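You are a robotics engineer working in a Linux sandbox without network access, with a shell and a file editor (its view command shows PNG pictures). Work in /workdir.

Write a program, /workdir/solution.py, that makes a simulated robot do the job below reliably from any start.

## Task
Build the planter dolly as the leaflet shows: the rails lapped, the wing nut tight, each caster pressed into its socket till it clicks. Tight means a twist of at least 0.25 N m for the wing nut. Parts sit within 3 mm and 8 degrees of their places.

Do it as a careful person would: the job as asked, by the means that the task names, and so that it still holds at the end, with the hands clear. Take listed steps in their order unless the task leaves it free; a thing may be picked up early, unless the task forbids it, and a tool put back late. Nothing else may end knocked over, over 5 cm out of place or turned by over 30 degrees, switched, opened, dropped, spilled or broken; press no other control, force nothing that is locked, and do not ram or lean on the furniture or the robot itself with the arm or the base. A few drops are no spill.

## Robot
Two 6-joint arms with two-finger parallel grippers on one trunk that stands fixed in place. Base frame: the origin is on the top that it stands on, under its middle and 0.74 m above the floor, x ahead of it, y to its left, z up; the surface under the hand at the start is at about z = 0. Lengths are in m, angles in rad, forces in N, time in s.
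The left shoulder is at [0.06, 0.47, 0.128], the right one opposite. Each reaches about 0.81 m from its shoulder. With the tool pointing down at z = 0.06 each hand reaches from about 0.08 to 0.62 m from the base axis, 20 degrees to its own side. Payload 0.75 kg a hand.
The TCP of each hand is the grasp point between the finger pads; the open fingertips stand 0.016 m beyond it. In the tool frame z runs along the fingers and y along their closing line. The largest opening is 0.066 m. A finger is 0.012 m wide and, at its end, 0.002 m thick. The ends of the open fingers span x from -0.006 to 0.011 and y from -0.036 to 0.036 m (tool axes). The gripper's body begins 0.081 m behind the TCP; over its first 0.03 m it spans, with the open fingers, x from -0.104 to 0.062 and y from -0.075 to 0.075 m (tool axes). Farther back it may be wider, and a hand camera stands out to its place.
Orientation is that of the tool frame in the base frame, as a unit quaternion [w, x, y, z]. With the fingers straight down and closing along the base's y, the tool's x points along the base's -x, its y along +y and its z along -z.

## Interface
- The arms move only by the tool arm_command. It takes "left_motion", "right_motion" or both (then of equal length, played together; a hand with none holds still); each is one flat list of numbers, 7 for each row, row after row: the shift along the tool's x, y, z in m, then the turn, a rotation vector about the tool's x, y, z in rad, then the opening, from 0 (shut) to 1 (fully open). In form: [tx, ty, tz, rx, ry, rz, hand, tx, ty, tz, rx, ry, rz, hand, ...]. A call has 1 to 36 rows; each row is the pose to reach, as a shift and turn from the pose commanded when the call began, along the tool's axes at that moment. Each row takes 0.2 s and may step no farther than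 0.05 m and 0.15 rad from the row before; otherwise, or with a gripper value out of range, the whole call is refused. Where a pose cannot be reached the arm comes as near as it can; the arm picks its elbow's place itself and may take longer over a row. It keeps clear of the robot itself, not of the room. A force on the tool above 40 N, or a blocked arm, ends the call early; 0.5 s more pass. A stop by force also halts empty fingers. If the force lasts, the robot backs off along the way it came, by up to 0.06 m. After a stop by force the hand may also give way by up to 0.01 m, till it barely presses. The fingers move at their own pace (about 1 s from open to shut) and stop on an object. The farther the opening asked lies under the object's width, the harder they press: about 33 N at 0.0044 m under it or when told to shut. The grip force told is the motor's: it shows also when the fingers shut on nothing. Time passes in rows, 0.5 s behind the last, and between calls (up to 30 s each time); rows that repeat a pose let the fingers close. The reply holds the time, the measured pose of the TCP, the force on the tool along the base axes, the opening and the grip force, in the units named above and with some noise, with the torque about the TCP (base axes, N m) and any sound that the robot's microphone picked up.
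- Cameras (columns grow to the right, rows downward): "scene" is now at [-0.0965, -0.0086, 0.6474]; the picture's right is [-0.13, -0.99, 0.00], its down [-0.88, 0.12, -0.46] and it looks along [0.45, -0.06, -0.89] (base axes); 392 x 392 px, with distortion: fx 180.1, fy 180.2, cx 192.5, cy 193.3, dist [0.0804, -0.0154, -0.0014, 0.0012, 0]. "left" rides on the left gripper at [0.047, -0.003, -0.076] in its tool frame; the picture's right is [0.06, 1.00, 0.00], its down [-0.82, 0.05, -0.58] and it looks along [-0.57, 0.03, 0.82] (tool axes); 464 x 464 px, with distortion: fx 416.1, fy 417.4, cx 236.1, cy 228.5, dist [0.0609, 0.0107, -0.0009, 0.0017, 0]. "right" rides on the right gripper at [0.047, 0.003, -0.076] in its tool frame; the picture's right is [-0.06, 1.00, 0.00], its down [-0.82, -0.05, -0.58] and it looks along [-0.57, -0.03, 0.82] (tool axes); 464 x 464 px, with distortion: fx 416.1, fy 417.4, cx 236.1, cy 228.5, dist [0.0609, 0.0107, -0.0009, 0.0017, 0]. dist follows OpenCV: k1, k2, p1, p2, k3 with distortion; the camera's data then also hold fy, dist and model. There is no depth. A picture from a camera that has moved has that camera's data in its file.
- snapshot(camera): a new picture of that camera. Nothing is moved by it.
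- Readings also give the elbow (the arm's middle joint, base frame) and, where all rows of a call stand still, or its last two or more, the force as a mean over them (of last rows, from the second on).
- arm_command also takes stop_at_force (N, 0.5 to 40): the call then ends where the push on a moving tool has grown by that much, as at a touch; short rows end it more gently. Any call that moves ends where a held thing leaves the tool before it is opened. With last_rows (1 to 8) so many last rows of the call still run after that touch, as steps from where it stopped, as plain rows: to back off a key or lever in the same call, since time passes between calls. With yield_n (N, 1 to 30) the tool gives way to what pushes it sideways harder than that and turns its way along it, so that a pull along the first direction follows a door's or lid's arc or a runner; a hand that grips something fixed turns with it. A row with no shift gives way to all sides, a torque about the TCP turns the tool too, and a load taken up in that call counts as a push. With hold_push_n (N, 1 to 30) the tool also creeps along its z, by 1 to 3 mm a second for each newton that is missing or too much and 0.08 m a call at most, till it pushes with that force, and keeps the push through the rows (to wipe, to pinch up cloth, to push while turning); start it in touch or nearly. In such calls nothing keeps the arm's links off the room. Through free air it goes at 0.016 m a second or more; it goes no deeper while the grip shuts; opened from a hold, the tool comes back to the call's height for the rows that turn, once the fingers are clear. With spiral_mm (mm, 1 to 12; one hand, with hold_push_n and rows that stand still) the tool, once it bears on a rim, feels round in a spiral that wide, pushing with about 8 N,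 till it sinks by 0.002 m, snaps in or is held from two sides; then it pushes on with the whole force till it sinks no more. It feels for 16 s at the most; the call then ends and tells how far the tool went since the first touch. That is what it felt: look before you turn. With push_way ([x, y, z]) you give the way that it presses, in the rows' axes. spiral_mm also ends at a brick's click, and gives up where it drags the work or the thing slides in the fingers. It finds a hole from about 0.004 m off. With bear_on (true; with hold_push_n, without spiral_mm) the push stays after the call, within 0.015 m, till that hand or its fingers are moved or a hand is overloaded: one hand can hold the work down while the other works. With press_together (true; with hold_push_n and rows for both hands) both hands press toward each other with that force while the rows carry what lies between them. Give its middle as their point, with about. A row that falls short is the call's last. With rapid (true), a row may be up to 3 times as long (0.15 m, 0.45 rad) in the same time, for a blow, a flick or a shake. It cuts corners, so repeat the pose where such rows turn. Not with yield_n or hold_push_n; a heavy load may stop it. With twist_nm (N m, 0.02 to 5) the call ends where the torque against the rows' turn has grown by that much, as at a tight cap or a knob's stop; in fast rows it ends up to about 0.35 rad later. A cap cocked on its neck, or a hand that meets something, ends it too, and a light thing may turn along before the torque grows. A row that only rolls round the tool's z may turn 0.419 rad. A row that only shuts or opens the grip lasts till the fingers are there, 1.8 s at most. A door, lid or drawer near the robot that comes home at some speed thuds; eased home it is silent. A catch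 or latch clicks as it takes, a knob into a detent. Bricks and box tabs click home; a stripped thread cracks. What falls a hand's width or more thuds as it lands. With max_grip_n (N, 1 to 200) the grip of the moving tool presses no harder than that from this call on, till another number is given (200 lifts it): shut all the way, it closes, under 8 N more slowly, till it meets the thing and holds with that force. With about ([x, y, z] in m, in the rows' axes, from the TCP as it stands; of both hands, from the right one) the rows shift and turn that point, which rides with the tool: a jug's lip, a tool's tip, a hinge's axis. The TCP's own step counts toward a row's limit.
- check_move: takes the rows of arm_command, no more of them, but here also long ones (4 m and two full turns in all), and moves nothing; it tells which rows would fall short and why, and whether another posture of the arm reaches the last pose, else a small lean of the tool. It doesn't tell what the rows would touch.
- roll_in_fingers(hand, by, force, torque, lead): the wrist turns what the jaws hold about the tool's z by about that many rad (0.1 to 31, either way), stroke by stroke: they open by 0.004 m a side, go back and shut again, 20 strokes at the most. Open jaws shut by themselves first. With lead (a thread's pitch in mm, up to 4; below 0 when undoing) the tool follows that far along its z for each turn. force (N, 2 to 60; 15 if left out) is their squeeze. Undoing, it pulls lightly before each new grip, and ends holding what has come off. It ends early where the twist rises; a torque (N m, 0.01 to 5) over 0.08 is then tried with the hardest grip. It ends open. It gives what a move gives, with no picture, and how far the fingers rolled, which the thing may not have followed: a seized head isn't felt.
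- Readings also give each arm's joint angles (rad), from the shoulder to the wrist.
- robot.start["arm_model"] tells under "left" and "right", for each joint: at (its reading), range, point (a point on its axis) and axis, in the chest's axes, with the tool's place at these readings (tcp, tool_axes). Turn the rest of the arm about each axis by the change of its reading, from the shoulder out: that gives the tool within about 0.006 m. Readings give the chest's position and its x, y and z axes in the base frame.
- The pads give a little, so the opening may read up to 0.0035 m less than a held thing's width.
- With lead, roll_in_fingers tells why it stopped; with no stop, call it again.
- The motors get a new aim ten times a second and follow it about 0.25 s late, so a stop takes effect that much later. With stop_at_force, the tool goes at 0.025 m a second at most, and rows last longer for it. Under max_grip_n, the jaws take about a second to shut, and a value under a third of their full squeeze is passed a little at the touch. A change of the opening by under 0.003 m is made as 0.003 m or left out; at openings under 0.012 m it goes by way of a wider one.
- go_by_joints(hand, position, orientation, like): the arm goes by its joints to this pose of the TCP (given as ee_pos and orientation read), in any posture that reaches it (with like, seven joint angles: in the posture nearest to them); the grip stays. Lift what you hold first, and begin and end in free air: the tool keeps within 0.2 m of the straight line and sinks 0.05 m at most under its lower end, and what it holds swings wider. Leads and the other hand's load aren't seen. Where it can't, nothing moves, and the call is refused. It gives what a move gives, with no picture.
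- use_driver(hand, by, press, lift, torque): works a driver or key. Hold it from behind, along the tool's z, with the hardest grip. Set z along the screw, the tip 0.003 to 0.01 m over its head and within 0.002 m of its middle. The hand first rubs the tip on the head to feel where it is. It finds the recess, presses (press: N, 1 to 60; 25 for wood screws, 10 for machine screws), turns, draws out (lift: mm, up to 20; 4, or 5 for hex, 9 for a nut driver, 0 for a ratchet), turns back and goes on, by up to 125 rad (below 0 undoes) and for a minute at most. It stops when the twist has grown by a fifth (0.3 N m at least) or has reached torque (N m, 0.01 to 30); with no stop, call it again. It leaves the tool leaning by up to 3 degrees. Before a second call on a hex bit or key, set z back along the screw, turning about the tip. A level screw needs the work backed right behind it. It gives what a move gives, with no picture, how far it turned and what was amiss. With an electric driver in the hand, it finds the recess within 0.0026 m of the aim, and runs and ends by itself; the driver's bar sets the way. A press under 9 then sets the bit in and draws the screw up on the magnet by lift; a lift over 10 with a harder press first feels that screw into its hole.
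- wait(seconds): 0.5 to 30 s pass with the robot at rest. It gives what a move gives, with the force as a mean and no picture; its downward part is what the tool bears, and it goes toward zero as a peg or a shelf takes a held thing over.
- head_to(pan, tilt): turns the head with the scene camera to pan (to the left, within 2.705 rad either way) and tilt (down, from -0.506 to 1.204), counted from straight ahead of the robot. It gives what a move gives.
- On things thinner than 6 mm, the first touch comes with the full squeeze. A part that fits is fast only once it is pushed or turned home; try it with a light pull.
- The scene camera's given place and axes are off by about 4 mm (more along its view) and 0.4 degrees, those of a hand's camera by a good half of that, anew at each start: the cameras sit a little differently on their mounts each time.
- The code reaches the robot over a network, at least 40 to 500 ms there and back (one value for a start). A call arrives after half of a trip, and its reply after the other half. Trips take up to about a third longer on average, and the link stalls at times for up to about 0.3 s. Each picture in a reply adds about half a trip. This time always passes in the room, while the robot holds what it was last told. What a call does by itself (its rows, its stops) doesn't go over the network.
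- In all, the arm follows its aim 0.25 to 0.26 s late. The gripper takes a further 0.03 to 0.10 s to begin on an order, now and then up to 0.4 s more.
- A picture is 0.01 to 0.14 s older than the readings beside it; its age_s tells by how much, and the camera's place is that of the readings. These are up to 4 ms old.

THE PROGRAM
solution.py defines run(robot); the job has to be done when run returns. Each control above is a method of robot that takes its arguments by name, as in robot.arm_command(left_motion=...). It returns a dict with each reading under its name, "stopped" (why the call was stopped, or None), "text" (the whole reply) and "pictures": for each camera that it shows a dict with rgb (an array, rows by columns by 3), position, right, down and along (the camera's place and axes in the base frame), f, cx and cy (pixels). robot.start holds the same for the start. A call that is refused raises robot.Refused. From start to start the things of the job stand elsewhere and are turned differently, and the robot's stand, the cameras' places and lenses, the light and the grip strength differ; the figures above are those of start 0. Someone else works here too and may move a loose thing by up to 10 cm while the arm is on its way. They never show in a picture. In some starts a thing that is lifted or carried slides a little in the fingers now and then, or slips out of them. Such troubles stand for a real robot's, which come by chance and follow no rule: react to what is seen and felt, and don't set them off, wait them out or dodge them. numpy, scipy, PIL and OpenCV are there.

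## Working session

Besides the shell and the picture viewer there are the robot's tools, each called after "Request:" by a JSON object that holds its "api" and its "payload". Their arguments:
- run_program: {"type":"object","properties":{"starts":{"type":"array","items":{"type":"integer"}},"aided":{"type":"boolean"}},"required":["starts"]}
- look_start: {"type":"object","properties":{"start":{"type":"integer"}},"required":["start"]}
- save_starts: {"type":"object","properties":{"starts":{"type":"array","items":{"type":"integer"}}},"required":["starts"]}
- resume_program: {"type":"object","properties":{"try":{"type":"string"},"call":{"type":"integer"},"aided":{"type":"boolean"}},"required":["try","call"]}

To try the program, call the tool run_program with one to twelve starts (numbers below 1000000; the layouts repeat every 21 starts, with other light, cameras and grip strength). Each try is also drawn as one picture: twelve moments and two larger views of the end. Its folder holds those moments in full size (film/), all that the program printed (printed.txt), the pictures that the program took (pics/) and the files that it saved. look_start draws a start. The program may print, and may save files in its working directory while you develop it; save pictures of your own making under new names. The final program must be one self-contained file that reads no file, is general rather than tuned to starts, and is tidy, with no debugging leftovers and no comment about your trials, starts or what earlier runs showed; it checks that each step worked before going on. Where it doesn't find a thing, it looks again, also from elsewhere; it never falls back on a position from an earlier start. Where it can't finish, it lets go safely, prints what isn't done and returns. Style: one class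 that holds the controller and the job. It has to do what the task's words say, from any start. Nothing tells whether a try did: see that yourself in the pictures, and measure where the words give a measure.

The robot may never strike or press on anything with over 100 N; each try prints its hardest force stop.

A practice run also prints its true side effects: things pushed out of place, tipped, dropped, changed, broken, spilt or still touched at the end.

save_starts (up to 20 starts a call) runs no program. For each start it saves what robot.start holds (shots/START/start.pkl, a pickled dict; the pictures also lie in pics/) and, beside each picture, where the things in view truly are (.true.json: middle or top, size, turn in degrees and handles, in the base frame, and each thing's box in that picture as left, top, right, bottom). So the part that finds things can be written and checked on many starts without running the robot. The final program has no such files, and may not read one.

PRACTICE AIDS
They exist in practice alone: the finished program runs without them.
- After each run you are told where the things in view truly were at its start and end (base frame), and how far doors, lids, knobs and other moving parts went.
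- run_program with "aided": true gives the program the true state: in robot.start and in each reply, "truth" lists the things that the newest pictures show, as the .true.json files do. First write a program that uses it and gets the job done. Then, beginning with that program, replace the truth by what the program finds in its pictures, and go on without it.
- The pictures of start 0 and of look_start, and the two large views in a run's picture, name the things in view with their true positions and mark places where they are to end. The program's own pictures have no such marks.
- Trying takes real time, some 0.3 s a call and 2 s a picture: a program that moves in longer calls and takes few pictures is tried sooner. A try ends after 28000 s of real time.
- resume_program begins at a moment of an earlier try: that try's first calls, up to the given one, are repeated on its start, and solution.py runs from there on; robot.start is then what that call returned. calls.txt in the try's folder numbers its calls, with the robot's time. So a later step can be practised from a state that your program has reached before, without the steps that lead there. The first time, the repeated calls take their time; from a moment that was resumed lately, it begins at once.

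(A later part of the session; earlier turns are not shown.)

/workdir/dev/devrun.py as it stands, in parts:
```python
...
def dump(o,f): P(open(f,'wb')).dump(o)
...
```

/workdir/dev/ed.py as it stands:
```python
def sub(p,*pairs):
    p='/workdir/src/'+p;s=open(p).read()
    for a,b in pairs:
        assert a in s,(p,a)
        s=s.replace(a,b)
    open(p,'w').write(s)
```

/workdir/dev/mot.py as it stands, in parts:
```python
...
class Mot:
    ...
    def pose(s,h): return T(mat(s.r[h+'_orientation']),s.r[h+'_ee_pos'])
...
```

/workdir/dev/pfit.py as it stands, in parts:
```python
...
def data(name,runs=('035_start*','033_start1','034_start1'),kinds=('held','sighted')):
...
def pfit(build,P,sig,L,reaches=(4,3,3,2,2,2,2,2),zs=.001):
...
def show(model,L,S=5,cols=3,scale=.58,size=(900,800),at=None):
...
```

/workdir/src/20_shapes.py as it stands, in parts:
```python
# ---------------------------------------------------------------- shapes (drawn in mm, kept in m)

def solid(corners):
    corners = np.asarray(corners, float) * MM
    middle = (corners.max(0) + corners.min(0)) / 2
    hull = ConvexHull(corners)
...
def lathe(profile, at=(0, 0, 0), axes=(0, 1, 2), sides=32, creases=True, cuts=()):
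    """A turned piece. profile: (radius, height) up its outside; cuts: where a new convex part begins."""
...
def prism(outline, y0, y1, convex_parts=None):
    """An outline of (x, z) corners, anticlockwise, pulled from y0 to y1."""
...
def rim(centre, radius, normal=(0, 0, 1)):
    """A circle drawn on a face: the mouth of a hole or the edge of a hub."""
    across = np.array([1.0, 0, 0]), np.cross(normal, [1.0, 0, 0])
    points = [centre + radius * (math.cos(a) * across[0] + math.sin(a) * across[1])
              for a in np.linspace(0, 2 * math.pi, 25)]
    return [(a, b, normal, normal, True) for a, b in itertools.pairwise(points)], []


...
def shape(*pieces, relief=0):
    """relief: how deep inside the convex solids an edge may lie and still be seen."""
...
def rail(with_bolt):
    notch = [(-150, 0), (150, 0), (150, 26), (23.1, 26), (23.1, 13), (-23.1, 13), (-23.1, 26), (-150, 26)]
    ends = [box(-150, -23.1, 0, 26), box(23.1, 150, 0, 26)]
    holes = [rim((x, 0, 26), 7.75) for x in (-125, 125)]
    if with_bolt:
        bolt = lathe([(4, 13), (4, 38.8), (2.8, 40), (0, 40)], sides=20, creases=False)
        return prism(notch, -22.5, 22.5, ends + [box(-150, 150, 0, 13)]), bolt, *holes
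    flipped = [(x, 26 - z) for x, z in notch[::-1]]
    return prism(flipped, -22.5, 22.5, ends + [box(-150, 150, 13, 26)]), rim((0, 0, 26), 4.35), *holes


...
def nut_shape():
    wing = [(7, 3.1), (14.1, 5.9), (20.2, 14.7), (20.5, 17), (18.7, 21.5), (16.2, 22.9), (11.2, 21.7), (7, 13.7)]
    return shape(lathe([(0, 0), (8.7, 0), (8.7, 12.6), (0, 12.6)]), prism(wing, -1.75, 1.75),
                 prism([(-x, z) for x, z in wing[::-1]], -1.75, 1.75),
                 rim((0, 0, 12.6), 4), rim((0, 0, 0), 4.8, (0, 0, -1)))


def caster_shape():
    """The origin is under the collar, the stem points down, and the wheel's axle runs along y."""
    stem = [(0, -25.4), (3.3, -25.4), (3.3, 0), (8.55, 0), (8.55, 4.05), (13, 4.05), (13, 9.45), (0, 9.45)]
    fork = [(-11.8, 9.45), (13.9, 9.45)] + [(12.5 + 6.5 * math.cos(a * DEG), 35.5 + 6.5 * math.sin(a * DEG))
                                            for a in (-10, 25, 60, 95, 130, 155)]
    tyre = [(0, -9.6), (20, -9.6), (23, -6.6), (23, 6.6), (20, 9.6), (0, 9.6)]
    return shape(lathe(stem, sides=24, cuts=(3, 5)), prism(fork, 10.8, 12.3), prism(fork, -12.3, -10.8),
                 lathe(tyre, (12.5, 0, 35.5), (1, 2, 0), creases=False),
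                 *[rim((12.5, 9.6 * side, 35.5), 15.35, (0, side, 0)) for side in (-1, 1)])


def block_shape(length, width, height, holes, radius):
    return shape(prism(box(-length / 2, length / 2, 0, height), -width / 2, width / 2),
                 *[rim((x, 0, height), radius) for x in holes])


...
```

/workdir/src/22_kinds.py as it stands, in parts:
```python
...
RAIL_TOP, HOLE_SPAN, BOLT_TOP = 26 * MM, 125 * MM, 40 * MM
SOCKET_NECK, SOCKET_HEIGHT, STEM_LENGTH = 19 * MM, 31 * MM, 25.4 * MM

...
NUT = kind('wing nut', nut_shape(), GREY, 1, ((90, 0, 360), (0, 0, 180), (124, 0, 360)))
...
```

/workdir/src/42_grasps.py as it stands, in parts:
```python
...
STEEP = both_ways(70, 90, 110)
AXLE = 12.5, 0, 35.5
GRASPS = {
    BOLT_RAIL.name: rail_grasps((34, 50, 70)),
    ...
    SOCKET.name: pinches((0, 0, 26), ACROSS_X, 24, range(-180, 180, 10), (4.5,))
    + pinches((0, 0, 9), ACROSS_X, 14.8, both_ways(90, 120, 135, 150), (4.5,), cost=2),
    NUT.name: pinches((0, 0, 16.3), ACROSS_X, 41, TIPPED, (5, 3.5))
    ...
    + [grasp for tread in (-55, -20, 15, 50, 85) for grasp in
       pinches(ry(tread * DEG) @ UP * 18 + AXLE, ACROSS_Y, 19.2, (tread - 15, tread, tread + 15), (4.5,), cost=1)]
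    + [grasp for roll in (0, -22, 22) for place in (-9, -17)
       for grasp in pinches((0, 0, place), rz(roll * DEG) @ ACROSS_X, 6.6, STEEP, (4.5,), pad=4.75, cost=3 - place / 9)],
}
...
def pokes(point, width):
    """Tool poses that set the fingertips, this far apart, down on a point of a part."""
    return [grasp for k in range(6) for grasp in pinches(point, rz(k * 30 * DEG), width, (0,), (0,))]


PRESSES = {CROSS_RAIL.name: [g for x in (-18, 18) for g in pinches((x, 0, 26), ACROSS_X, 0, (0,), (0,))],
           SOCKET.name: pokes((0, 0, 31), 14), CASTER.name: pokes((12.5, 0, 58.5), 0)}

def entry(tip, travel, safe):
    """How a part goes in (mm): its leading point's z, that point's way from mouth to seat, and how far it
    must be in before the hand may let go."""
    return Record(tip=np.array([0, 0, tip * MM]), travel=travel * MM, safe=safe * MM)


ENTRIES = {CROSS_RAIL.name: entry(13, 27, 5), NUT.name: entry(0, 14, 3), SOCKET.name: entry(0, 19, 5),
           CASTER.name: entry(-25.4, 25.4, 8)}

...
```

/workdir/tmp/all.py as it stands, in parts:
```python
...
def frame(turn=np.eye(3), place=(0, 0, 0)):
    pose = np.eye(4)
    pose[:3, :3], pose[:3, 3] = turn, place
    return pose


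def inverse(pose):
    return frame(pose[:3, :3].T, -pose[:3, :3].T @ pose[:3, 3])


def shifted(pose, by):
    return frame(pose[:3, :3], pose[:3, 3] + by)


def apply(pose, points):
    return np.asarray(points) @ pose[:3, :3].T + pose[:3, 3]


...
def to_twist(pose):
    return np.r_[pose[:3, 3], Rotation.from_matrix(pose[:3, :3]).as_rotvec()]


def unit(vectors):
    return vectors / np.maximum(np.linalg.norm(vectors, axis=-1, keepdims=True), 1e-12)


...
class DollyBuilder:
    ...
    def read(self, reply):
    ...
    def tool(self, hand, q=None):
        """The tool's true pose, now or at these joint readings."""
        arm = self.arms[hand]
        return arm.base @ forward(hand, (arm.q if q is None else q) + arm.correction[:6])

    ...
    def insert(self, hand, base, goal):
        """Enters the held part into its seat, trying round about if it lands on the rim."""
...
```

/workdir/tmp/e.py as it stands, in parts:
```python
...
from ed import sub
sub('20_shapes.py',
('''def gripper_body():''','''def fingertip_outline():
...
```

View /workdir/tmp/b.png

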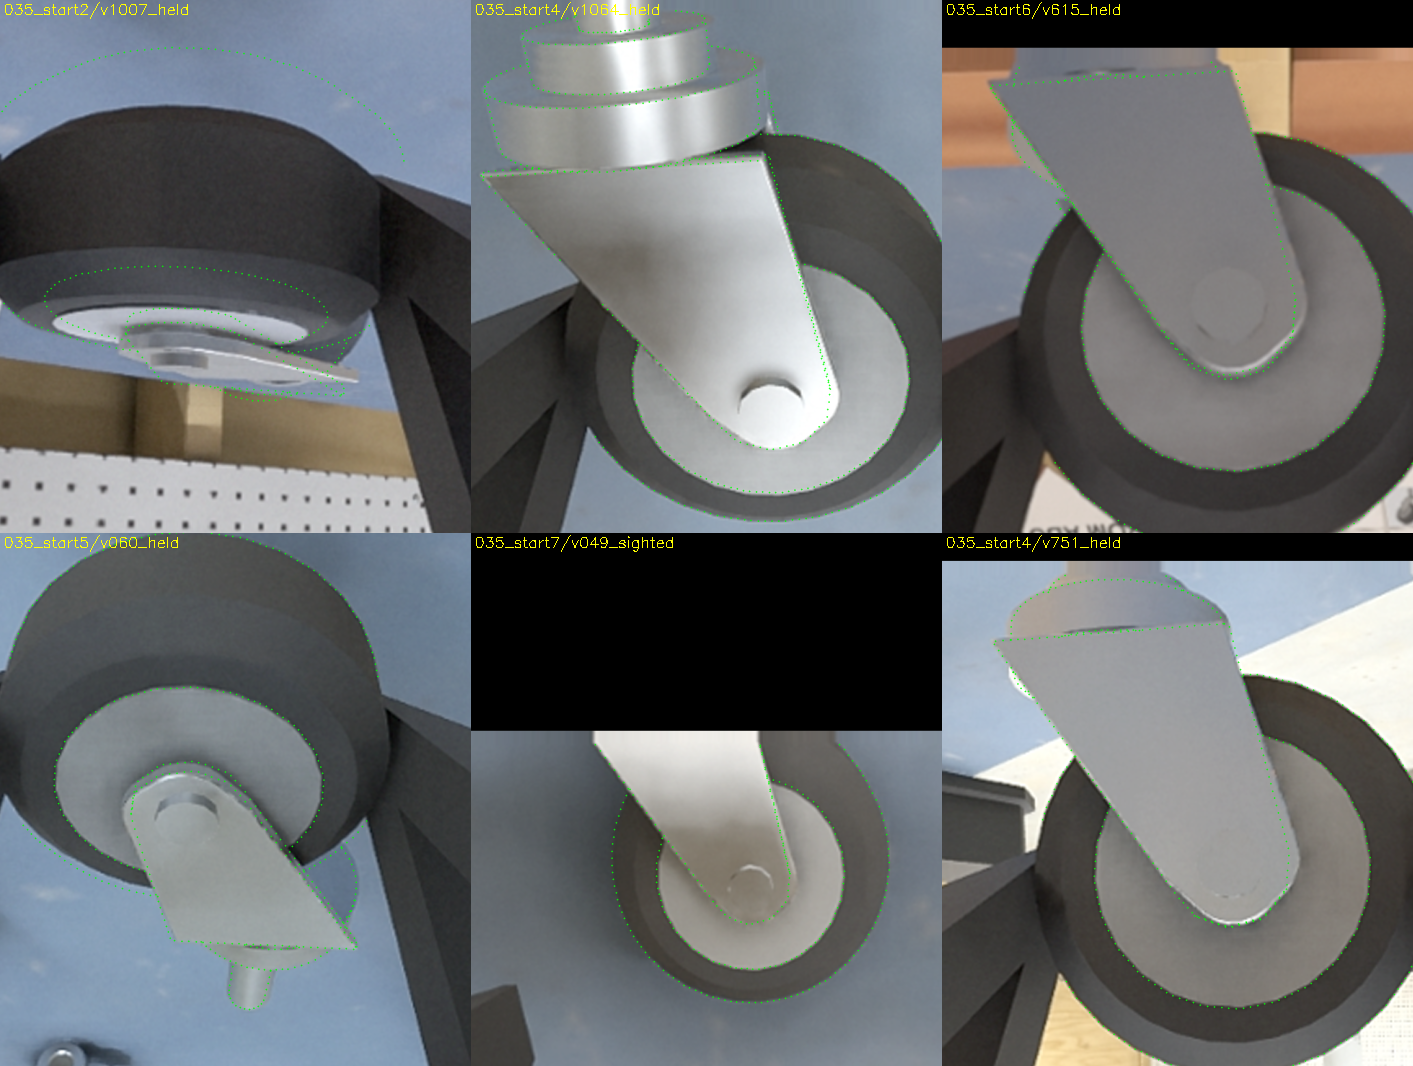

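View /workdir/tmp/a.png

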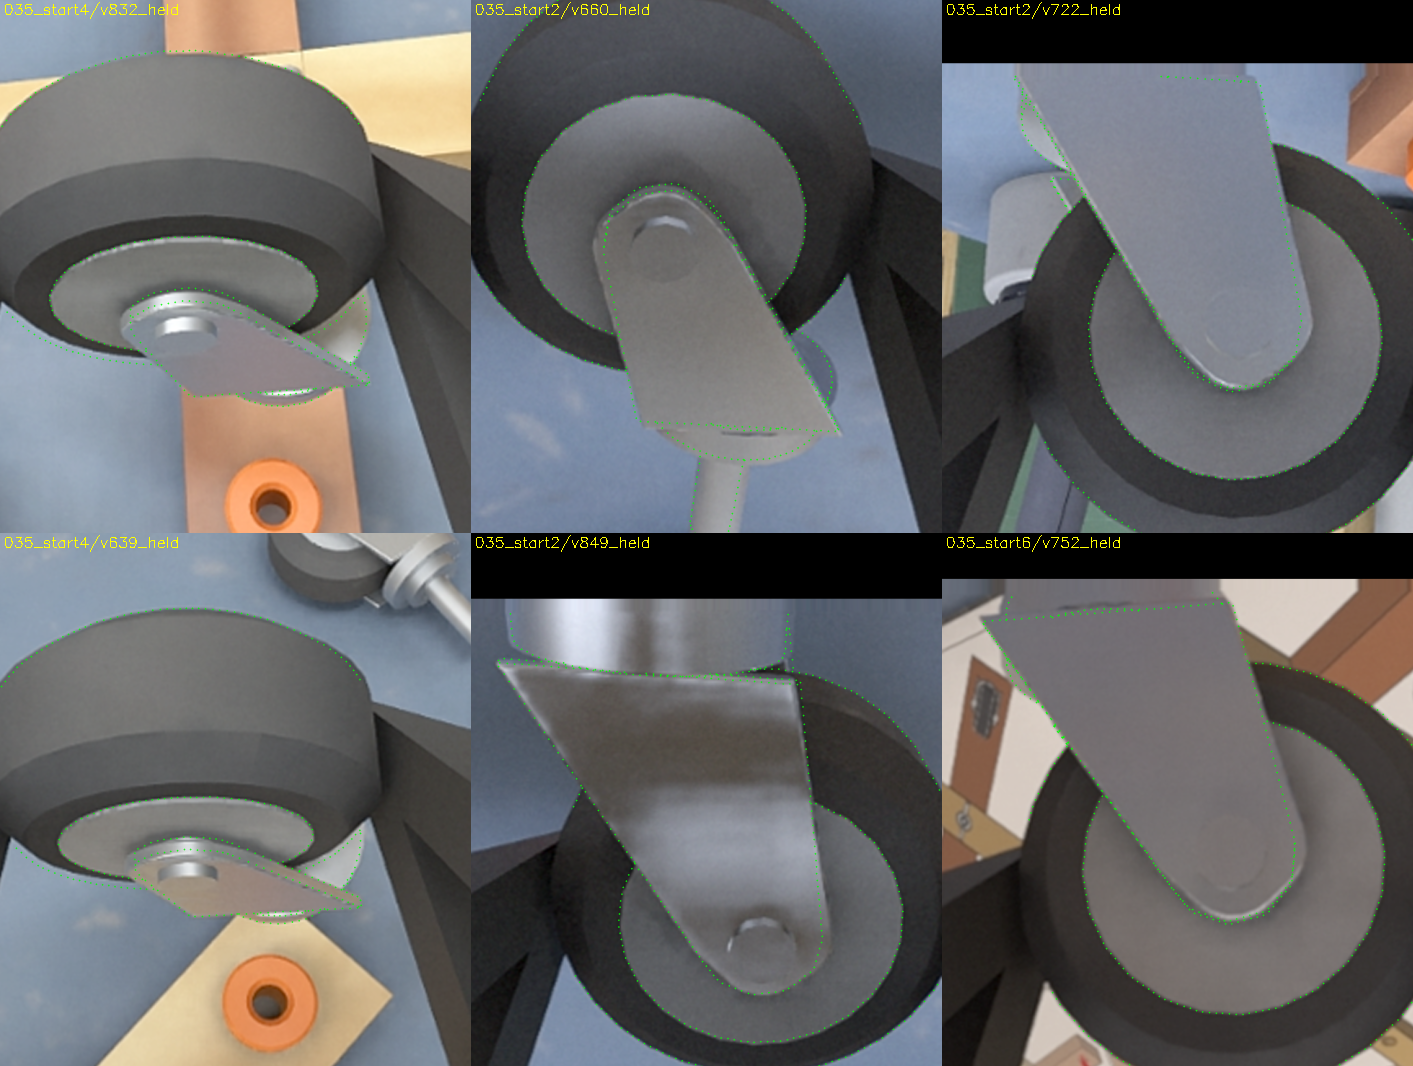

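```bash
cd /workdir; cat > dev/e3.py <<'E'
from pfit import *
ANG=(-8,20,45,75,100,125,148)
def build(rs,ls,r1,z1,r2,z2,x0,x1,zf,yi,yo,ht,rc,hw,rh,hh,ra,ha,ax,az,R,**f):
    stem=[(0,-ls),(rs,-ls),(rs,0),(r1,0),(r1,z1),(r2,z1),(r2,z2),(0,z2)]
    fork=[(x0,zf),(x1,zf)]+[(ax+f[f'f{i}']*math.cos(a*DEG),az+f[f'f{i}']*math.sin(a*DEG)) for i,a in enumerate(ANG)]
    half=[(R,ht),(rc,hw),(0,hw)]
    tyre=[(r,-h) for r,h in half[::-1]]+half
    return shape(lathe(stem,sides=24,cuts=(3,5)),prism(fork,yi,yo),prism(fork,-yo,-yi),lathe(tyre,(ax,0,az),(1,2,0)),
        *[rim((ax,hh*s,az),rh,(0,s,0)) for s in(-1,1)],lathe([(0,-ha),(ra,-ha),(ra,ha),(0,ha)],(ax,0,az),(1,2,0),sides=16))
P=dict(rs=3.3,ls=25.4,r1=8.55,z1=4.05,r2=13,z2=9.45,x0=-11.8,x1=13.9,zf=9.45,yi=10.8,yo=12.3,ht=5.6,rc=19,hw=9.4,rh=15.35,hh=9.8,ra=3.5,ha=13.6,ax=12.5,az=35.5,R=23,**{f'f{i}':r for i,r in enumerate((7.2,7.2,6.6,6.6,6.6,6.3,6.3))})
if __name__=='__main__':
    L=data('caster');m=build(**P)
    for d in L:
        if d.held:
            ax=frame(d.v.tool[:3,:3],apply(d.before,np.array(AXLE)*MM))
            d.pose=max((fit(m,shifted(d.before,d.v.tool[:3,:3]@np.array(s)*MM),[d.v],ax,(.004,.002,.004,.02,.05,.02),(),(20,14,10,7,5,4,3,3,2)) for s in ((0,0,0),(5,0,0),(-5,0,0),(0,0,5),(0,0,-5))),key=lambda f:f.score).pose
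    P=pfit(build,P,{'*':.5,'R':0},L,(5,4,4,3,3,3,2,2,2,2,2,2),zs=.0007)
    pickle.dump(P,open('/workdir/tmp/pcast.pkl','wb'))
    H=[d for d in L if d.held];want=['035_start2/v1007_held','035_start4/v1064_held','035_start5/v060_held','035_start4/v832_held','035_start2/v660_held','035_start4/v639_held']
    show(build(**P),[d for d in H if d.f in want],S=3,cols=3,scale=.62,size=(860,760),at=np.array([.006,0,.025]))
    for d in H:
        ax=frame(d.v.tool[:3,:3],apply(d.before,np.array(AXLE)*MM));print(d.f,'%.2f'%d.score,fmt(to_twist(inverse(ax)@d.pose@inverse(d.before)@ax)))
E
cd dev; python3 e3.py | awk 'NR==1||NR>=11'
```

```text
5 0.367 {'rs': 3.65, 'ls': 25.4, 'r1': 8.62, 'z1': 4.16, 'r2': 13.33, 'z2': 9.36, 'x0': -11.72, 'x1': 13.4, 'zf': 9.41, 'yi': 11.05, 'yo': 12.66, 'ht': 5.95, 'rc': 19.01, 'hw': 9.5, 'rh': 15.11, 'hh': 9.8, 'ra': 3.42, 'ha': 13.9, 'ax': 12.27, 'az': 35.34, 'f0': 7.28, 'f1': 6.92, 'f2': 6.1, 'f3': 6.27, 'f4': 6.23, 'f5': 5.77, 'f6': 6.26}
2 0.491 {'rs': 3.9, 'ls': 25.23, 'r1': 9.05, 'z1': 4.05, 'r2': 13.6, 'z2': 9.05, 'x0': -11.81, 'x1': 13.04, 'zf': 9.23, 'yi': 11.16, 'yo': 12.92, 'ht': 6.01, 'rc': 19.0, 'hw': 9.53, 'rh': 15.09, 'hh': 10.08, 'ra': 3.43, 'ha': 14.61, 'ax': 11.99, 'az': 35.07, 'f0': 7.3, 'f1': 6.72, 'f2': 5.93, 'f3': 6.17, 'f4': 6.01, 'f5': 5.55, 'f6': 6.27}
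2 0.491 {'rs': 3.9, 'ls': 25.23, 'r1': 9.05, 'z1': 4.05, 'r2': 13.6, 'z2': 9.05, 'x0': -11.81, 'x1': 13.04, 'zf': 9.24, 'yi': 11.16, 'yo': 12.93, 'ht': 6.01, 'rc': 19.0, 'hw': 9.53, 'rh': 15.09, 'hh': 10.08, 'ra': 3.43, 'ha': 14.61, 'ax': 11.99, 'az': 35.07, 'f0': 7.29, 'f1': 6.72, 'f2': 5.93, 'f3': 6.17, 'f4': 6.01, 'f5': 5.55, 'f6': 6.27}
035_start2/v1007_held 0.26 [[-0.5 -1.1 -6.2] mm [ 0.1 -0.8 -0.5] deg]
035_start2/v1072_held 0.49 [[ 0.5 -1.3 -0.6] mm [-0.7 -0.5 -0.6] deg]
035_start2/v1074_held 0.55 [[ 1.5 -0.7 -1.6] mm [-0.1  1.1 -0.1] deg]
035_start2/v660_held 0.46 [[ 0.1 -1.2 -0.6] mm [-0.3 -0.6 -0.8] deg]
035_start2/v722_held 0.50 [[ 0.9 -0.2 -0.1] mm [ 1.2  0.7 -0.8] deg]
035_start2/v724_held 0.52 [[-0.   0.5 -0.6] mm [0.1 1.3 0.1] deg]
035_start2/v789_held 0.50 [[ 2.1 -1.3 -2.2] mm [-1.2 -0.6 -0.6] deg]
035_start2/v803_held 0.51 [[ 1.6 -0.5 -1.9] mm [-0.6  1.1 -0.6] deg]
035_start2/v849_held 0.48 [[ 0.9 -0.2 -0.9] mm [ 0.8  0.9 -0.1] deg]
035_start2/v864_held 0.51 [[ 1.9 -0.2  0.3] mm [ 3.2 -0.7 -3.7] deg]
035_start2/v866_held 0.50 [[ 0.1  0.5 -1. ] mm [ 0.7  0.9 -1.3] deg]
035_start2/v931_held 0.47 [[ 1.3 -1.2 -2.8] mm [-3.6  0.4 -4. ] deg]
035_start2/v946_held 0.48 [[ 1.5 -1.1 -2.1] mm [-3.2  0.6 -4.4] deg]
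035_start2/v957_held 0.43 [[ 1.5 -1.  -2.1] mm [-1.3  0.7 -2.5] deg]
035_start2/v972_held 0.42 [[ 1.6 -1.  -2.2] mm [-1.8 -0.3 -2.9] deg]
035_start2/v982_held 0.43 [[ 1.5 -1.  -2.1] mm [-3.1  0.4 -4.4] deg]
035_start2/v997_held 0.44 [[ 1.5 -1.  -2.1] mm [-3.1  0.1 -4.3] deg]
035_start3/v056_held 0.45 [[ 0.8 -0.9 -1.7] mm [-0.7 -1.2 -1.1] deg]
035_start4/v1064_held 0.49 [[-0.8  1.1 -1.3] mm [ 0.6  0.4 -0.2] deg]
035_start4/v1080_held 0.50 [[ 0.8  1.1 -0.1] mm [ 0.9  1.4 -0.7] deg]
035_start4/v1082_held 0.54 [[-0.3  0.7 -0.4] mm [-0.4  0.9 -0.6] deg]
035_start4/v144_held 0.46 [[ 0.1  1.1 -0.1] mm [-0.2  0.7  0.9] deg]
035_start4/v573_held 0.51 [[-0.2  1.1  0.7] mm [ 1.1  1.1 -0.7] deg]
035_start4/v575_held 0.56 [[-0.   0.5 -0.8] mm [0.4 0.6 0. ] deg]
035_start4/v639_held 0.51 [[ 0.9  0.1 -0.8] mm [-1.3 -0.2 -0.7] deg]
035_start4/v683_held 0.51 [[ 1.4  0.1 -2.1] mm [-1.1 -0.7 -0.7] deg]
035_start4/v696_held 0.52 [[ 1.6 -0.4 -1.7] mm [-0.3  1.4 -0.4] deg]
035_start4/v709_held 0.52 [[ 1.6 -0.4 -1.7] mm [-0.   1.4 -0.1] deg]
035_start4/v751_held 0.56 [[-0.   1.1  0.8] mm [ 1.3  1.  -0.7] deg]
035_start4/v753_held 0.56 [[-0.   0.5 -0.8] mm [ 0.6 -0.  -0.1] deg]
035_start4/v820_held 0.57 [[ 2.2  0.2 -2.6] mm [ 0.  -0.8 -0.8] deg]
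035_start4/v832_held 0.57 [[ 1.6 -0.5 -1.3] mm [-0.9 -1.6 -0.8] deg]
035_start4/v980_held 0.54 [[-0.3  1.1  0.7] mm [ 0.4  1.1 -0.1] deg]
035_start5/v060_held 0.49 [[ 2.3 -2.1 -0.7] mm [-1.1 -0.8 -1.3] deg]
035_start5/v553_held 0.52 [[-0.3 -0.7  2.3] mm [ 0.  -0.8  0.1] deg]
035_start5/v598_held 0.49 [[-0.4 -1.1 -1.4] mm [ 0.9  0.8 -0.8] deg]
035_start5/v600_held 0.51 [[ 0.   0.5 -0.8] mm [ 0.2  0.9 -0.5] deg]
035_start5/v715_held 0.51 [[ 1.5 -2.  -1.7] mm [-0.6 -0.9 -0.7] deg]
035_start5/v729_held 0.52 [[ 1.6 -0.8 -2. ] mm [ 0.   1.1 -0.7] deg]
035_start5/v744_held 0.52 [[ 1.7 -0.6 -1.9] mm [ 0.1  1.3 -0.2] deg]
035_start5/v758_held 0.52 [[ 1.7 -0.5 -1.9] mm [ 0.1  1.4 -0. ] deg]
035_start5/v803_held 0.53 [[-0.4 -0.7 -0.6] mm [-0.8 -0.6  0.4] deg]
035_start5/v847_held 0.54 [[ 0.7 -0.8  0.1] mm [-0.8 -0.6 -0. ] deg]
035_start6/v162_held 0.40 [[-0.3  0.9  0.4] mm [ 0.6 -1.6  0.4] deg]
035_start6/v615_held 0.46 [[0.6 0.9 0.3] mm [ 0.8  1.1 -0.1] deg]
035_start6/v618_held 0.52 [[ 0.1  0.6 -1. ] mm [ 0.2  0.9 -0.2] deg]
035_start6/v684_held 0.45 [[ 0.6  0.9 -0.1] mm [-0.1  1.5 -0.4] deg]
035_start6/v686_held 0.49 [[-0.1  0.6 -0.9] mm [-0.2  0.8 -0.5] deg]
035_start6/v752_held 0.47 [[-0.   1.  -0.2] mm [ 1.   1.1 -0.5] deg]
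035_start6/v754_held 0.47 [[1.7 0.3 1.1] mm [-3.9 -1.4  4.7] deg]
035_start7/v055_held 0.48 [[-0.9  0.3  0.3] mm [0.1 0.7 0.2] deg]
034_start1/v575_held 0.51 [[ 0.5 -0.3 -0.5] mm [-1.1 -0.6 -0.6] deg]
034_start1/v589_held 0.52 [[ 1.1 -0.5 -0.8] mm [-0.1  0.9 -0.2] deg]
```

View /workdir/tmp/a.png

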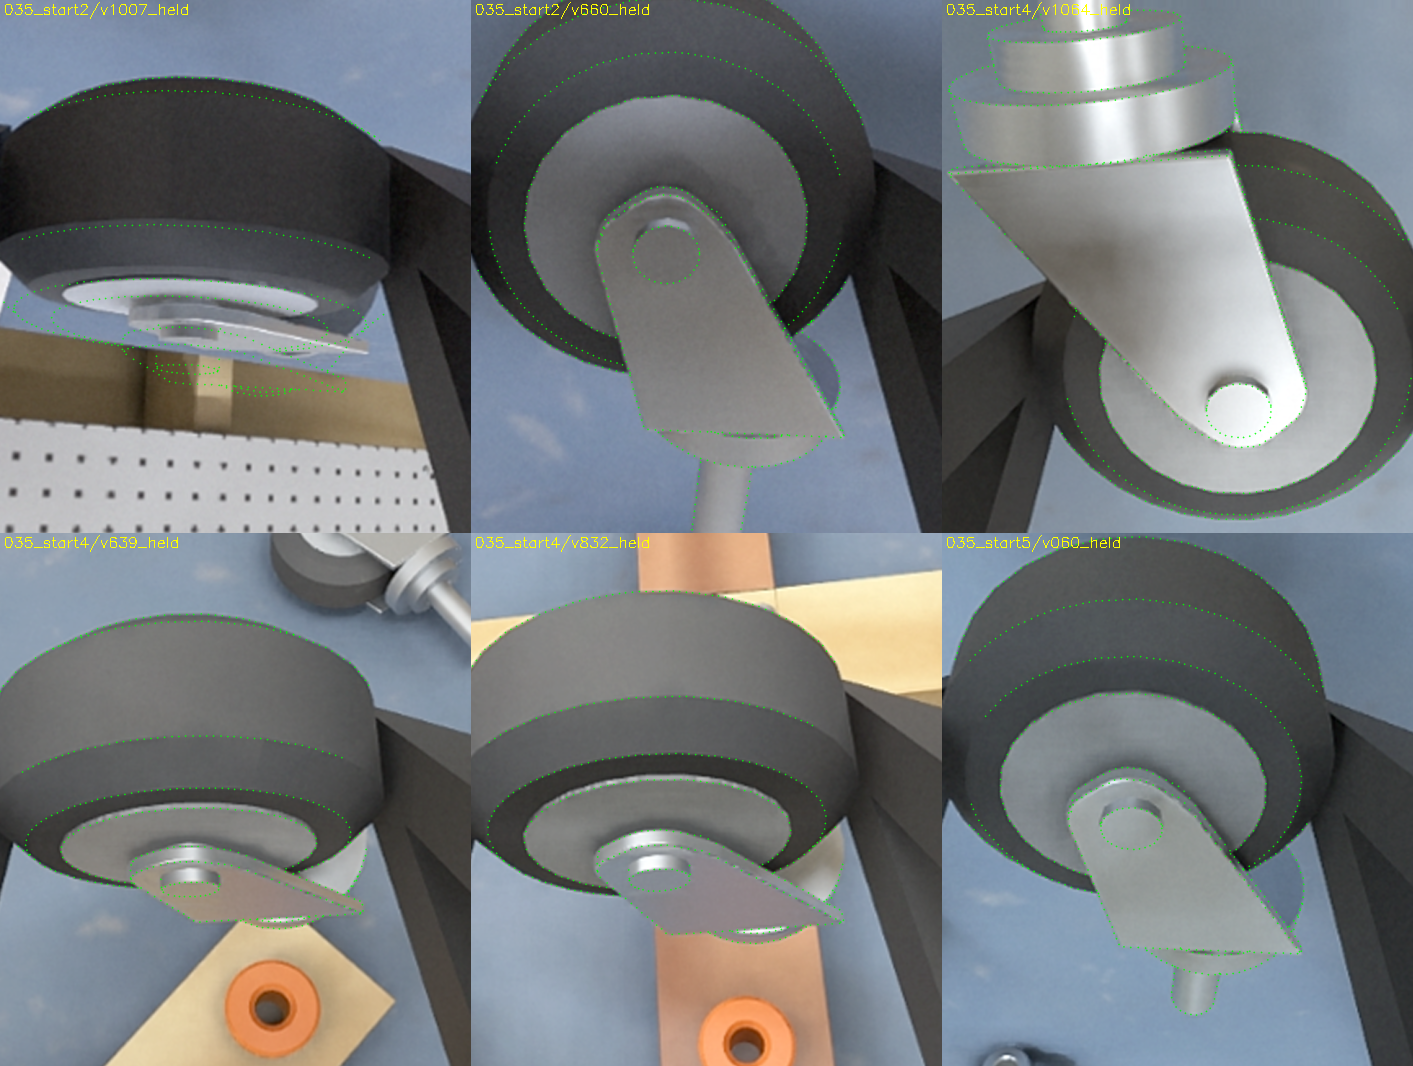

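```bash
cd /workdir; python3 - <<'E'
import sys;sys.path.insert(0,'dev')
from ed import sub
s=open('src/20_shapes.py').read()
a=s.index("    stem = [(0, -25.4)");b=s.index("def block_shape")
sub('20_shapes.py',(s[a:b],'''    stem = [(0, -25.2), (3.9, -25.2), (3.9, 0), (9, 0), (9, 4), (13.6, 4), (13.6, 9), (0, 9)]
    fork = [(-11.8, 9.2), (13, 9.2), (19.2, 34), (18.3, 37.3), (16.2, 39.2), (13.6, 41), (11, 40.9), (6.7, 38.3)]
    tyre = [(0, -9.5), (19, -9.5), (23, -6), (23, 6), (19, 9.5), (0, 9.5)]
    axle = [(0, -14.6), (3.45, -14.6), (3.45, 14.6), (0, 14.6)]
    return shape(lathe(stem, sides=24, cuts=(3, 5)), prism(fork, 11.15, 12.9), prism(fork, -12.9, -11.15),
                 lathe(tyre, AXLE, (1, 2, 0)), lathe(axle, AXLE, (1, 2, 0), sides=16),
                 *[rim(np.add(AXLE, (0, 10.1 * side, 0)), 15.1, (0, side, 0)) for side in (-1, 1)])


'''),("# ---------------------------------------------------------------- shapes (drawn in mm, kept in m)\n","# ---------------------------------------------------------------- shapes (drawn in mm, kept in m)\n\nAXLE = 12, 0, 35\n\n"))
sub('42_grasps.py',("AXLE = 12.5, 0, 35.5\n",""),("pokes((12.5, 0, 58.5), 0)","pokes((12, 0, 58), 0)"),("entry(-25.4, 25.4, 8)","entry(-25.2, 25.2, 8)"),("ACROSS_X, 6.6, STEEP","ACROSS_X, 7.8, STEEP"),("ACROSS_Y, 19.2,","ACROSS_Y, 19,"),("ACROSS_X, 14.8,","ACROSS_X, 15,"))
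sub('22_kinds.py',("SOCKET_NECK, SOCKET_HEIGHT, STEM_LENGTH = 19 * MM, 31 * MM, 25.4 * MM","SOCKET_NECK, SOCKET_HEIGHT = 19 * MM, 31 * MM"))
E
cat > dev/e4.py <<'E'
from pfit import *
L=data('wing nut');print(len(L),sum(d.held for d in L))
for d in L:
    c=inverse(d.pose)@d.v.pose;e=c[:3,3]-np.array([0,0,.01]);d.dir=unit(e);d.dist=np.linalg.norm(e)
ch=[min(L,key=lambda d:d.dist)]
while len(ch)<6: ch.append(max([d for d in L if d.dist<.16],key=lambda d:min(np.linalg.norm(np.r_[abs(d.dir[:2]),d.dir[2]]-np.r_[abs(c.dir[:2]),c.dir[2]]) for c in ch)-d.dist*1.5))
for d in ch: print(d.f,d.dir,round(d.dist*1000))
show(NUT.shape,ch,S=4,cols=3,scale=.62,size=(700,760))
E
cd dev; python3 e4.py
```

```text
89 15
035_start6/v263_sighted [ 0.5  -0.06  0.86] 87
035_start2/v110_held [ 0.43  0.9  -0.09] 93
035_start6/v221_sighted [-0.03  0.61  0.79] 152
035_start7/v071_held [0.01 0.95 0.31] 93
035_start6/v228_held [-0.04  0.43  0.9 ] 99
035_start6/v236_sighted [-0.3   0.02  0.95] 142
```

View /workdir/tmp/a.png

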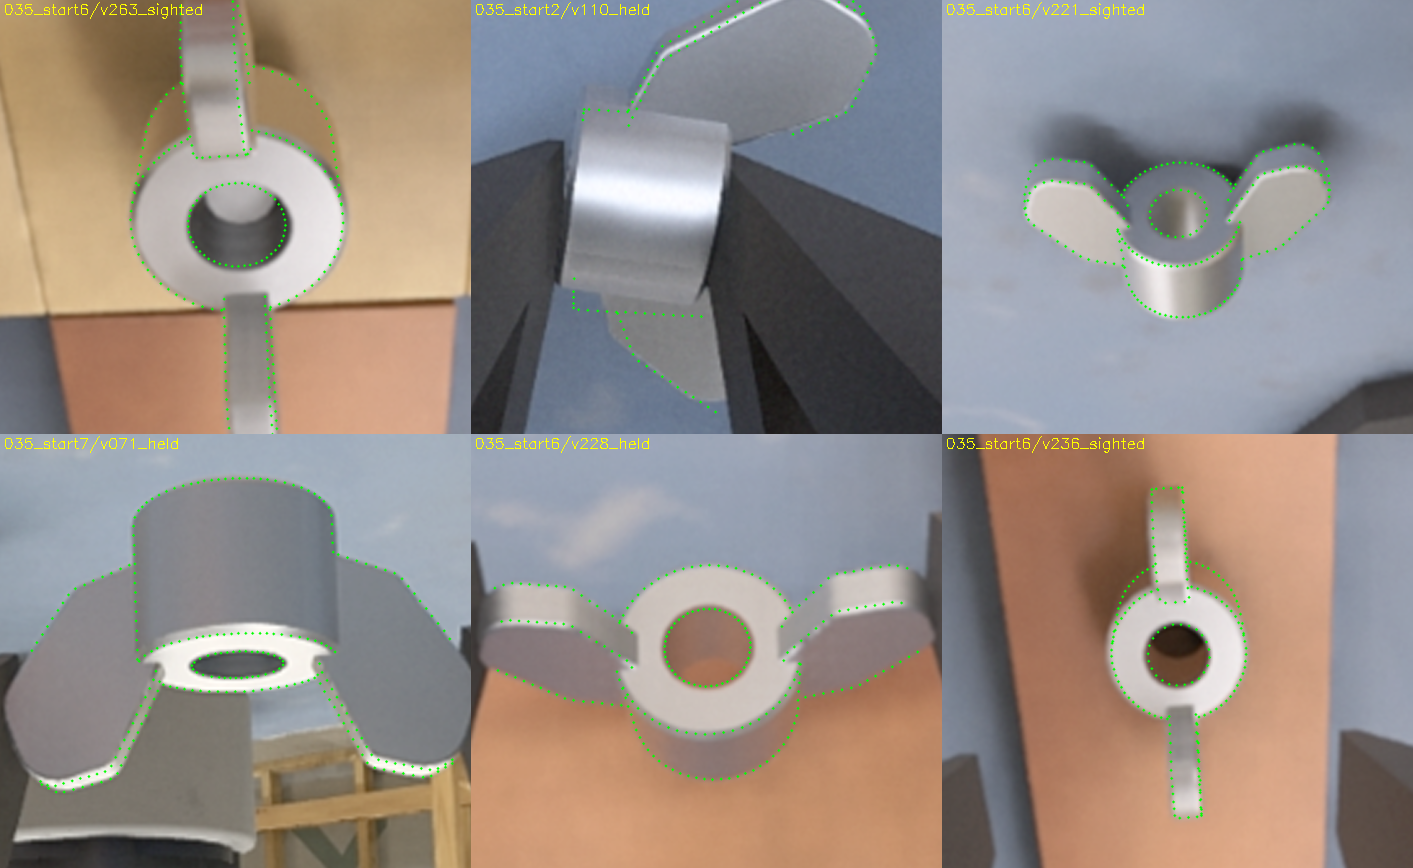

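```bash
cd /workdir; cat > dev/e5.py <<'E'
from pfit import *
W=[(7,3.1),(14.1,5.9),(20.2,14.7),(20.5,17),(18.7,21.5),(16.2,22.9),(11.2,21.7),(7,13.7)]
def build(r,h,c,rb,t,**w):
    wing=[(w[f'x{i}'],w[f'z{i}']) for i in range(8)]
    return shape(lathe([(0,0),(r,0),(r,h-c),(r-c,h),(0,h)]),prism(wing,-t,t),prism([(-x,z) for x,z in wing[::-1]],-t,t),rim((0,0,h),rb),rim((0,0,0),4.8,(0,0,-1)))
P=dict(r=8.7,h=12.7,c=.6,rb=4.2,t=1.75)
for i,(x,z) in enumerate(W): P[f'x{i}']=x;P[f'z{i}']=z
L=[d for d in data('wing nut')];m=build(**P)
for d in L:
    ax=frame(d.v.tool[:3,:3],apply(d.pose,m.middle))
    d.pose=fit(m,d.pose,[d.v],ax,(.004,.002,.004,.1,.1,.1) if d.held else (.002,.002,.002,.02,.02,.1),d.others,(10,7,5,4,3,3,2)).pose
    if not d.held and abs(d.pose[2,3]-.033)<.01: d.before=d.pose
P=pfit(build,P,{'*':.3,'x3':.05},L,(4,3,3,3,2,2,2,2,2),zs=.001)
want=['035_start6/v263_sighted','035_start2/v110_held','035_start6/v221_sighted','035_start7/v071_held','035_start6/v228_held','035_start6/v236_sighted']
show(build(**P),[d for d in L if d.f in want],S=4,cols=3,scale=.62,size=(700,760))
def rl(l,w,h,n,x,r,bolt,**k):
    notch=[(-l,0),(l,0),(l,h),(n,h),(n,13),(-n,13),(-n,h),(-l,h)];ends=[box(-l,-n,0,h),box(n,l,0,h)];holes=[rim((s*x,0,h),r) for s in(-1,1)]
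    if bolt: return shape(prism(notch,-w,w,ends+[box(-l,l,0,13)]),lathe([(k['rb'],13),(k['rb'],k['z1']),(k['r2'],k['z2']),(0,k['z2'])],sides=20,creases=False),*holes)
    return shape(prism([(a,h-z) for a,z in notch[::-1]],-w,w,ends+[box(-l,l,13,h)]),rim((0,0,h),k['rb']),*holes)
for name,ex in(('bolt rail',dict(bolt=1,rb=4,z1=38.8,r2=2.8,z2=40)),('cross rail',dict(bolt=0,rb=4.35))):
    L=data(name);print(name,len(L));pfit(rl,dict(l=150,w=22.5,h=26,n=23.1,x=125,r=7.75,**ex),{'*':.5,'bolt':0},L,(3,2,2,2),zs=.001)
E
cd dev; python3 e5.py | awk 'NR>=9'
```

```text
2 0.542 {'r': 8.83, 'h': 12.42, 'c': 0.51, 'rb': 4.24, 't': 1.87, 'x0': 7.02, 'z0': 3.03, 'x1': 13.82, 'z1': 5.76, 'x2': 19.72, 'z2': 14.46, 'x3': 20.44, 'z3': 17.02, 'x4': 18.14, 'z4': 21.09, 'x5': 16.3, 'z5': 22.61, 'x6': 11.11, 'z6': 21.4, 'x7': 6.79, 'z7': 13.55}
bolt rail 57
3 0.648 {'l': 150.05, 'w': 22.48, 'h': 26.26, 'n': 23.06, 'x': 125.11, 'r': 7.87, 'rb': 4.02, 'z1': 38.89, 'r2': 3.15, 'z2': 40.39}
2 0.683 {'l': 150.05, 'w': 22.49, 'h': 26.26, 'n': 23.05, 'x': 125.14, 'r': 7.86, 'rb': 4.03, 'z1': 38.64, 'r2': 3.08, 'z2': 40.58}
2 0.687 {'l': 150.05, 'w': 22.49, 'h': 26.26, 'n': 23.05, 'x': 125.17, 'r': 7.86, 'rb': 4.03, 'z1': 38.5, 'r2': 3.09, 'z2': 40.59}
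2 0.687 {'l': 150.06, 'w': 22.49, 'h': 26.27, 'n': 23.05, 'x': 125.18, 'r': 7.86, 'rb': 4.03, 'z1': 38.47, 'r2': 3.09, 'z2': 40.6}
cross rail 35
3 0.727 {'l': 149.94, 'w': 22.52, 'h': 25.88, 'n': 23.09, 'x': 124.87, 'r': 7.89, 'rb': 4.64}
2 0.759 {'l': 149.95, 'w': 22.53, 'h': 25.85, 'n': 23.07, 'x': 124.87, 'r': 7.89, 'rb': 4.65}
2 0.761 {'l': 149.96, 'w': 22.53, 'h': 25.89, 'n': 23.07, 'x': 124.88, 'r': 7.89, 'rb': 4.65}
2 0.761 {'l': 149.97, 'w': 22.53, 'h': 25.91, 'n': 23.07, 'x': 124.89, 'r': 7.89, 'rb': 4.65}
```

View /workdir/tmp/a.png

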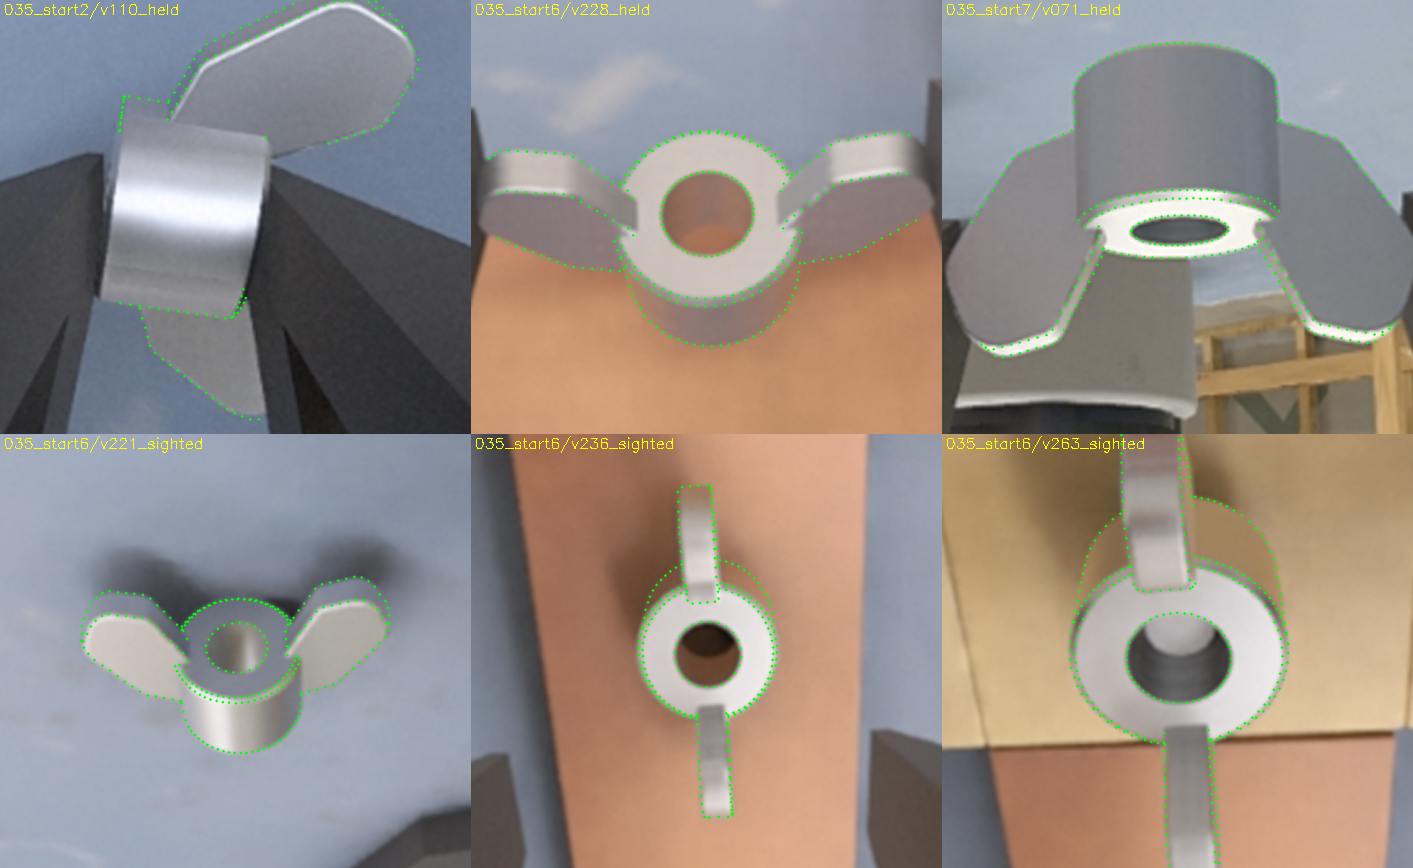

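```bash
cd /workdir; python3 - <<'E'
import sys;sys.path.insert(0,'dev')
from ed import sub
s=open('src/20_shapes.py').read()
a=s.index("    wing = [(7, 3.1)");b=s.index("def caster_shape")
sub('20_shapes.py',(s[a:b],'''    wing = [(7, 3), (13.8, 5.75), (19.7, 14.45), (20.4, 17), (18.15, 21.1), (16.3, 22.6), (11.1, 21.4), (6.8, 13.55)]
    return shape(lathe([(0, 0), (8.8, 0), (8.8, 11.95), (8.3, 12.45), (0, 12.45)]), prism(wing, -1.85, 1.85),
                 prism([(-x, z) for x, z in wing[::-1]], -1.85, 1.85),
                 rim((0, 0, 12.45), 4.25), rim((0, 0, 0), 4.8, (0, 0, -1)))


'''),("rim((x, 0, 26), 7.75)","rim((x, 0, 26), 7.9)"),("rim((0, 0, 26), 4.35)","rim((0, 0, 26), 4.65)"),("[(4, 13), (4, 38.8), (2.8, 40), (0, 40)]","[(4, 13), (4, 38.5), (3.1, 40.2), (0, 40.2)]"))
E
cut -c1-230 runs/035_start7/detail.txt | grep -v -E "settle|CK" | sed -n 1,200p | grep -v feed | head -80; cat runs/035_start7/printed.txt | head
```

```text
#47 survey [('lea', [695, -147, 133]), ('bol', [412, -117, 20]), ('cro', [115, 92, 13]), ('cas', [295, -435, 19]), ('cas', [211, -415, 18]), ('soc', [278, 125, 13]), ('soc', [202, 228, 15]), ('soc', [227, 298, 15]), ('soc', [293, 
#49 sighted caster score 0.53/0.51 seen 185 0.984 [[-0.1 -0.7 -0.1] mm [-0.   0.   0.5] deg]
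#53 shut right [[ 0.  -0.6  0.9] mm [ 0.4  0.1 -0.2] deg] 44.900
#55 held caster score 0.47/0.42 seen 413 [[-0.8 -0.2  1. ] mm [-0.   1.9  0.4] deg]
#59 down right [[ 0.6 -0.2 -0.1] mm [-0.1  0.   0.2] deg]
#63 sighted wing nut score 0.56/0.52 seen 135 0.850 [[-0.8 -0.4 -0. ] mm [-0. -0.  0.] deg]
#69 shut right [[ 0.7 -1.2  0.2] mm [-0.2  0.1 -0.1] deg] 39.900
#71 held wing nut score 0.55/0.43 seen 167 [[ 1.4 -0.2  0.3] mm [-0.2  0.6  0.5] deg]
#74 down right [[-0.1  0.3  0.9] mm [-0.2  0.1 -0. ] deg]
#78 sighted bolt rail score 0.74/0.58 seen 338 0.971 [[-0.  -0.3 -0.1] mm [ 0.   0.  -0.1] deg]
#85 shut right [[-0.6 -0.2  1.4] mm [0.2 0.  0.3] deg] 44.600
#87 held bolt rail score 0.61/0.42 seen 265 [[-0.1 -0.2  0.1] mm [-0.2 -0.1  0. ] deg]
#90 down right [[0.3 0.3 0.1] mm [-0.1 -0.3  0.2] deg]
#95 sighted cross rail score 0.83/0.77 seen 272 1.000 [[-0.2  0.  -0.1] mm [-0.  -0.  -0.1] deg]
#101 shut left [[ 0.2 -0.1  0.1] mm [-0.3  0.4  0.7] deg] 44.600
#103 held cross rail score 0.72/0.47 seen 116 [[ 0.1 -1.5  0.9] mm [-0.2 -0.1  0.3] deg]
#103 sighted bolt rail score 0.63/0.54 seen 54 0.899 [[-0.3 -0.4 -0. ] mm [ 0. -0.  0.] deg]
#114 insert cross rail 0 -0.437
#116 held cross rail score 0.72/0.47 seen 116 [[-0.  0.  0.] mm [0. 0. 0.] deg]
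#116 sighted bolt rail score 0.64/0.45 seen 49 0.892 [[ 0.2  0.1 -0. ] mm [-0. -0.  0.] deg]
#127 insert cross rail 0 0.601
#129 held cross rail score 0.72/0.46 seen 116 [[-0. -0.  0.] mm [0. 0. 0.] deg]
#129 sighted bolt rail score 0.63/0.49 seen 55 0.897 [[ 0.2 -0.1 -0. ] mm [-0. -0.  0.] deg]
#141 insert cross rail 1.300 1.057
#143 held cross rail score 0.71/0.45 seen 115 [[0.1 0.  0. ] mm [ 0.  -0.7  0.1] deg]
#143 sighted bolt rail score 0.64/0.49 seen 52 0.885 [[ 0.1  0.1 -0. ] mm [-0. -0.  0.] deg]
#153 insert cross rail -1.300 3.014
#155 held cross rail score 0.70/0.43 seen 108 [[ 0.3  0.  -0. ] mm [ 0.  -2.3  0.2] deg]
#155 sighted bolt rail score 0.60/0.48 seen 49 0.872 [[ 0.1  0.1 -0. ] mm [-0.  -0.  -0.1] deg]
#166 insert cross rail 1.3j 10.502
#176 press 8 [ 0.61 -0.67 13.43] [ 3.1  8.7 15.2] False False
#177 press 8 [ 0.61 -0.77 13.43] [ 3.5  9.2 15.4] False False
#227 survey [('bol', [209, -60, 20]), ('cro', [209, -61, 13]), ('lea', [695, -147, 133]), ('cas', [294, -435, 18]), ('cas', [211, -415, 18]), ('soc', [278, 125, 13]), ('soc', [202, 228, 15]), ('soc', [293, -175, 15]), ('soc', [227
#236 press 8 [-0.63 -2.46 11.1 ] [-1.5 -4.4  8.9] False False
#237 press 8 [-0.74 -2.63 11.14] [-2.  -4.7 10.2] False False
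#287 survey [('bol', [209, -60, 20]), ('cro', [210, -60, 13]), ('lea', [695, -147, 133]), ('cas', [295, -435, 18]), ('cas', [211, -415, 18]), ('soc', [277, 125, 14]), ('soc', [202, 229, 15]), ('soc', [293, -175, 16]), ('soc', [227
#297 press 8 [-0.33 -0.45 11.43] [ 1.7  7.7 15.1] False False
#298 press 8 [-0.63 -0.53 11.13] [ 2.2  8.6 15.9] False False
#303 END t=634 cpu=76
Setback: the cross rail is not down in its seat
Setback: the cross rail is not down in its seat
Setback: the cross rail is not down in its seat
Not fitted: 1 x cross rail, 1 x wing nut, 4 x socket, 4 x caster
#303 END t=634 cpu=76
```

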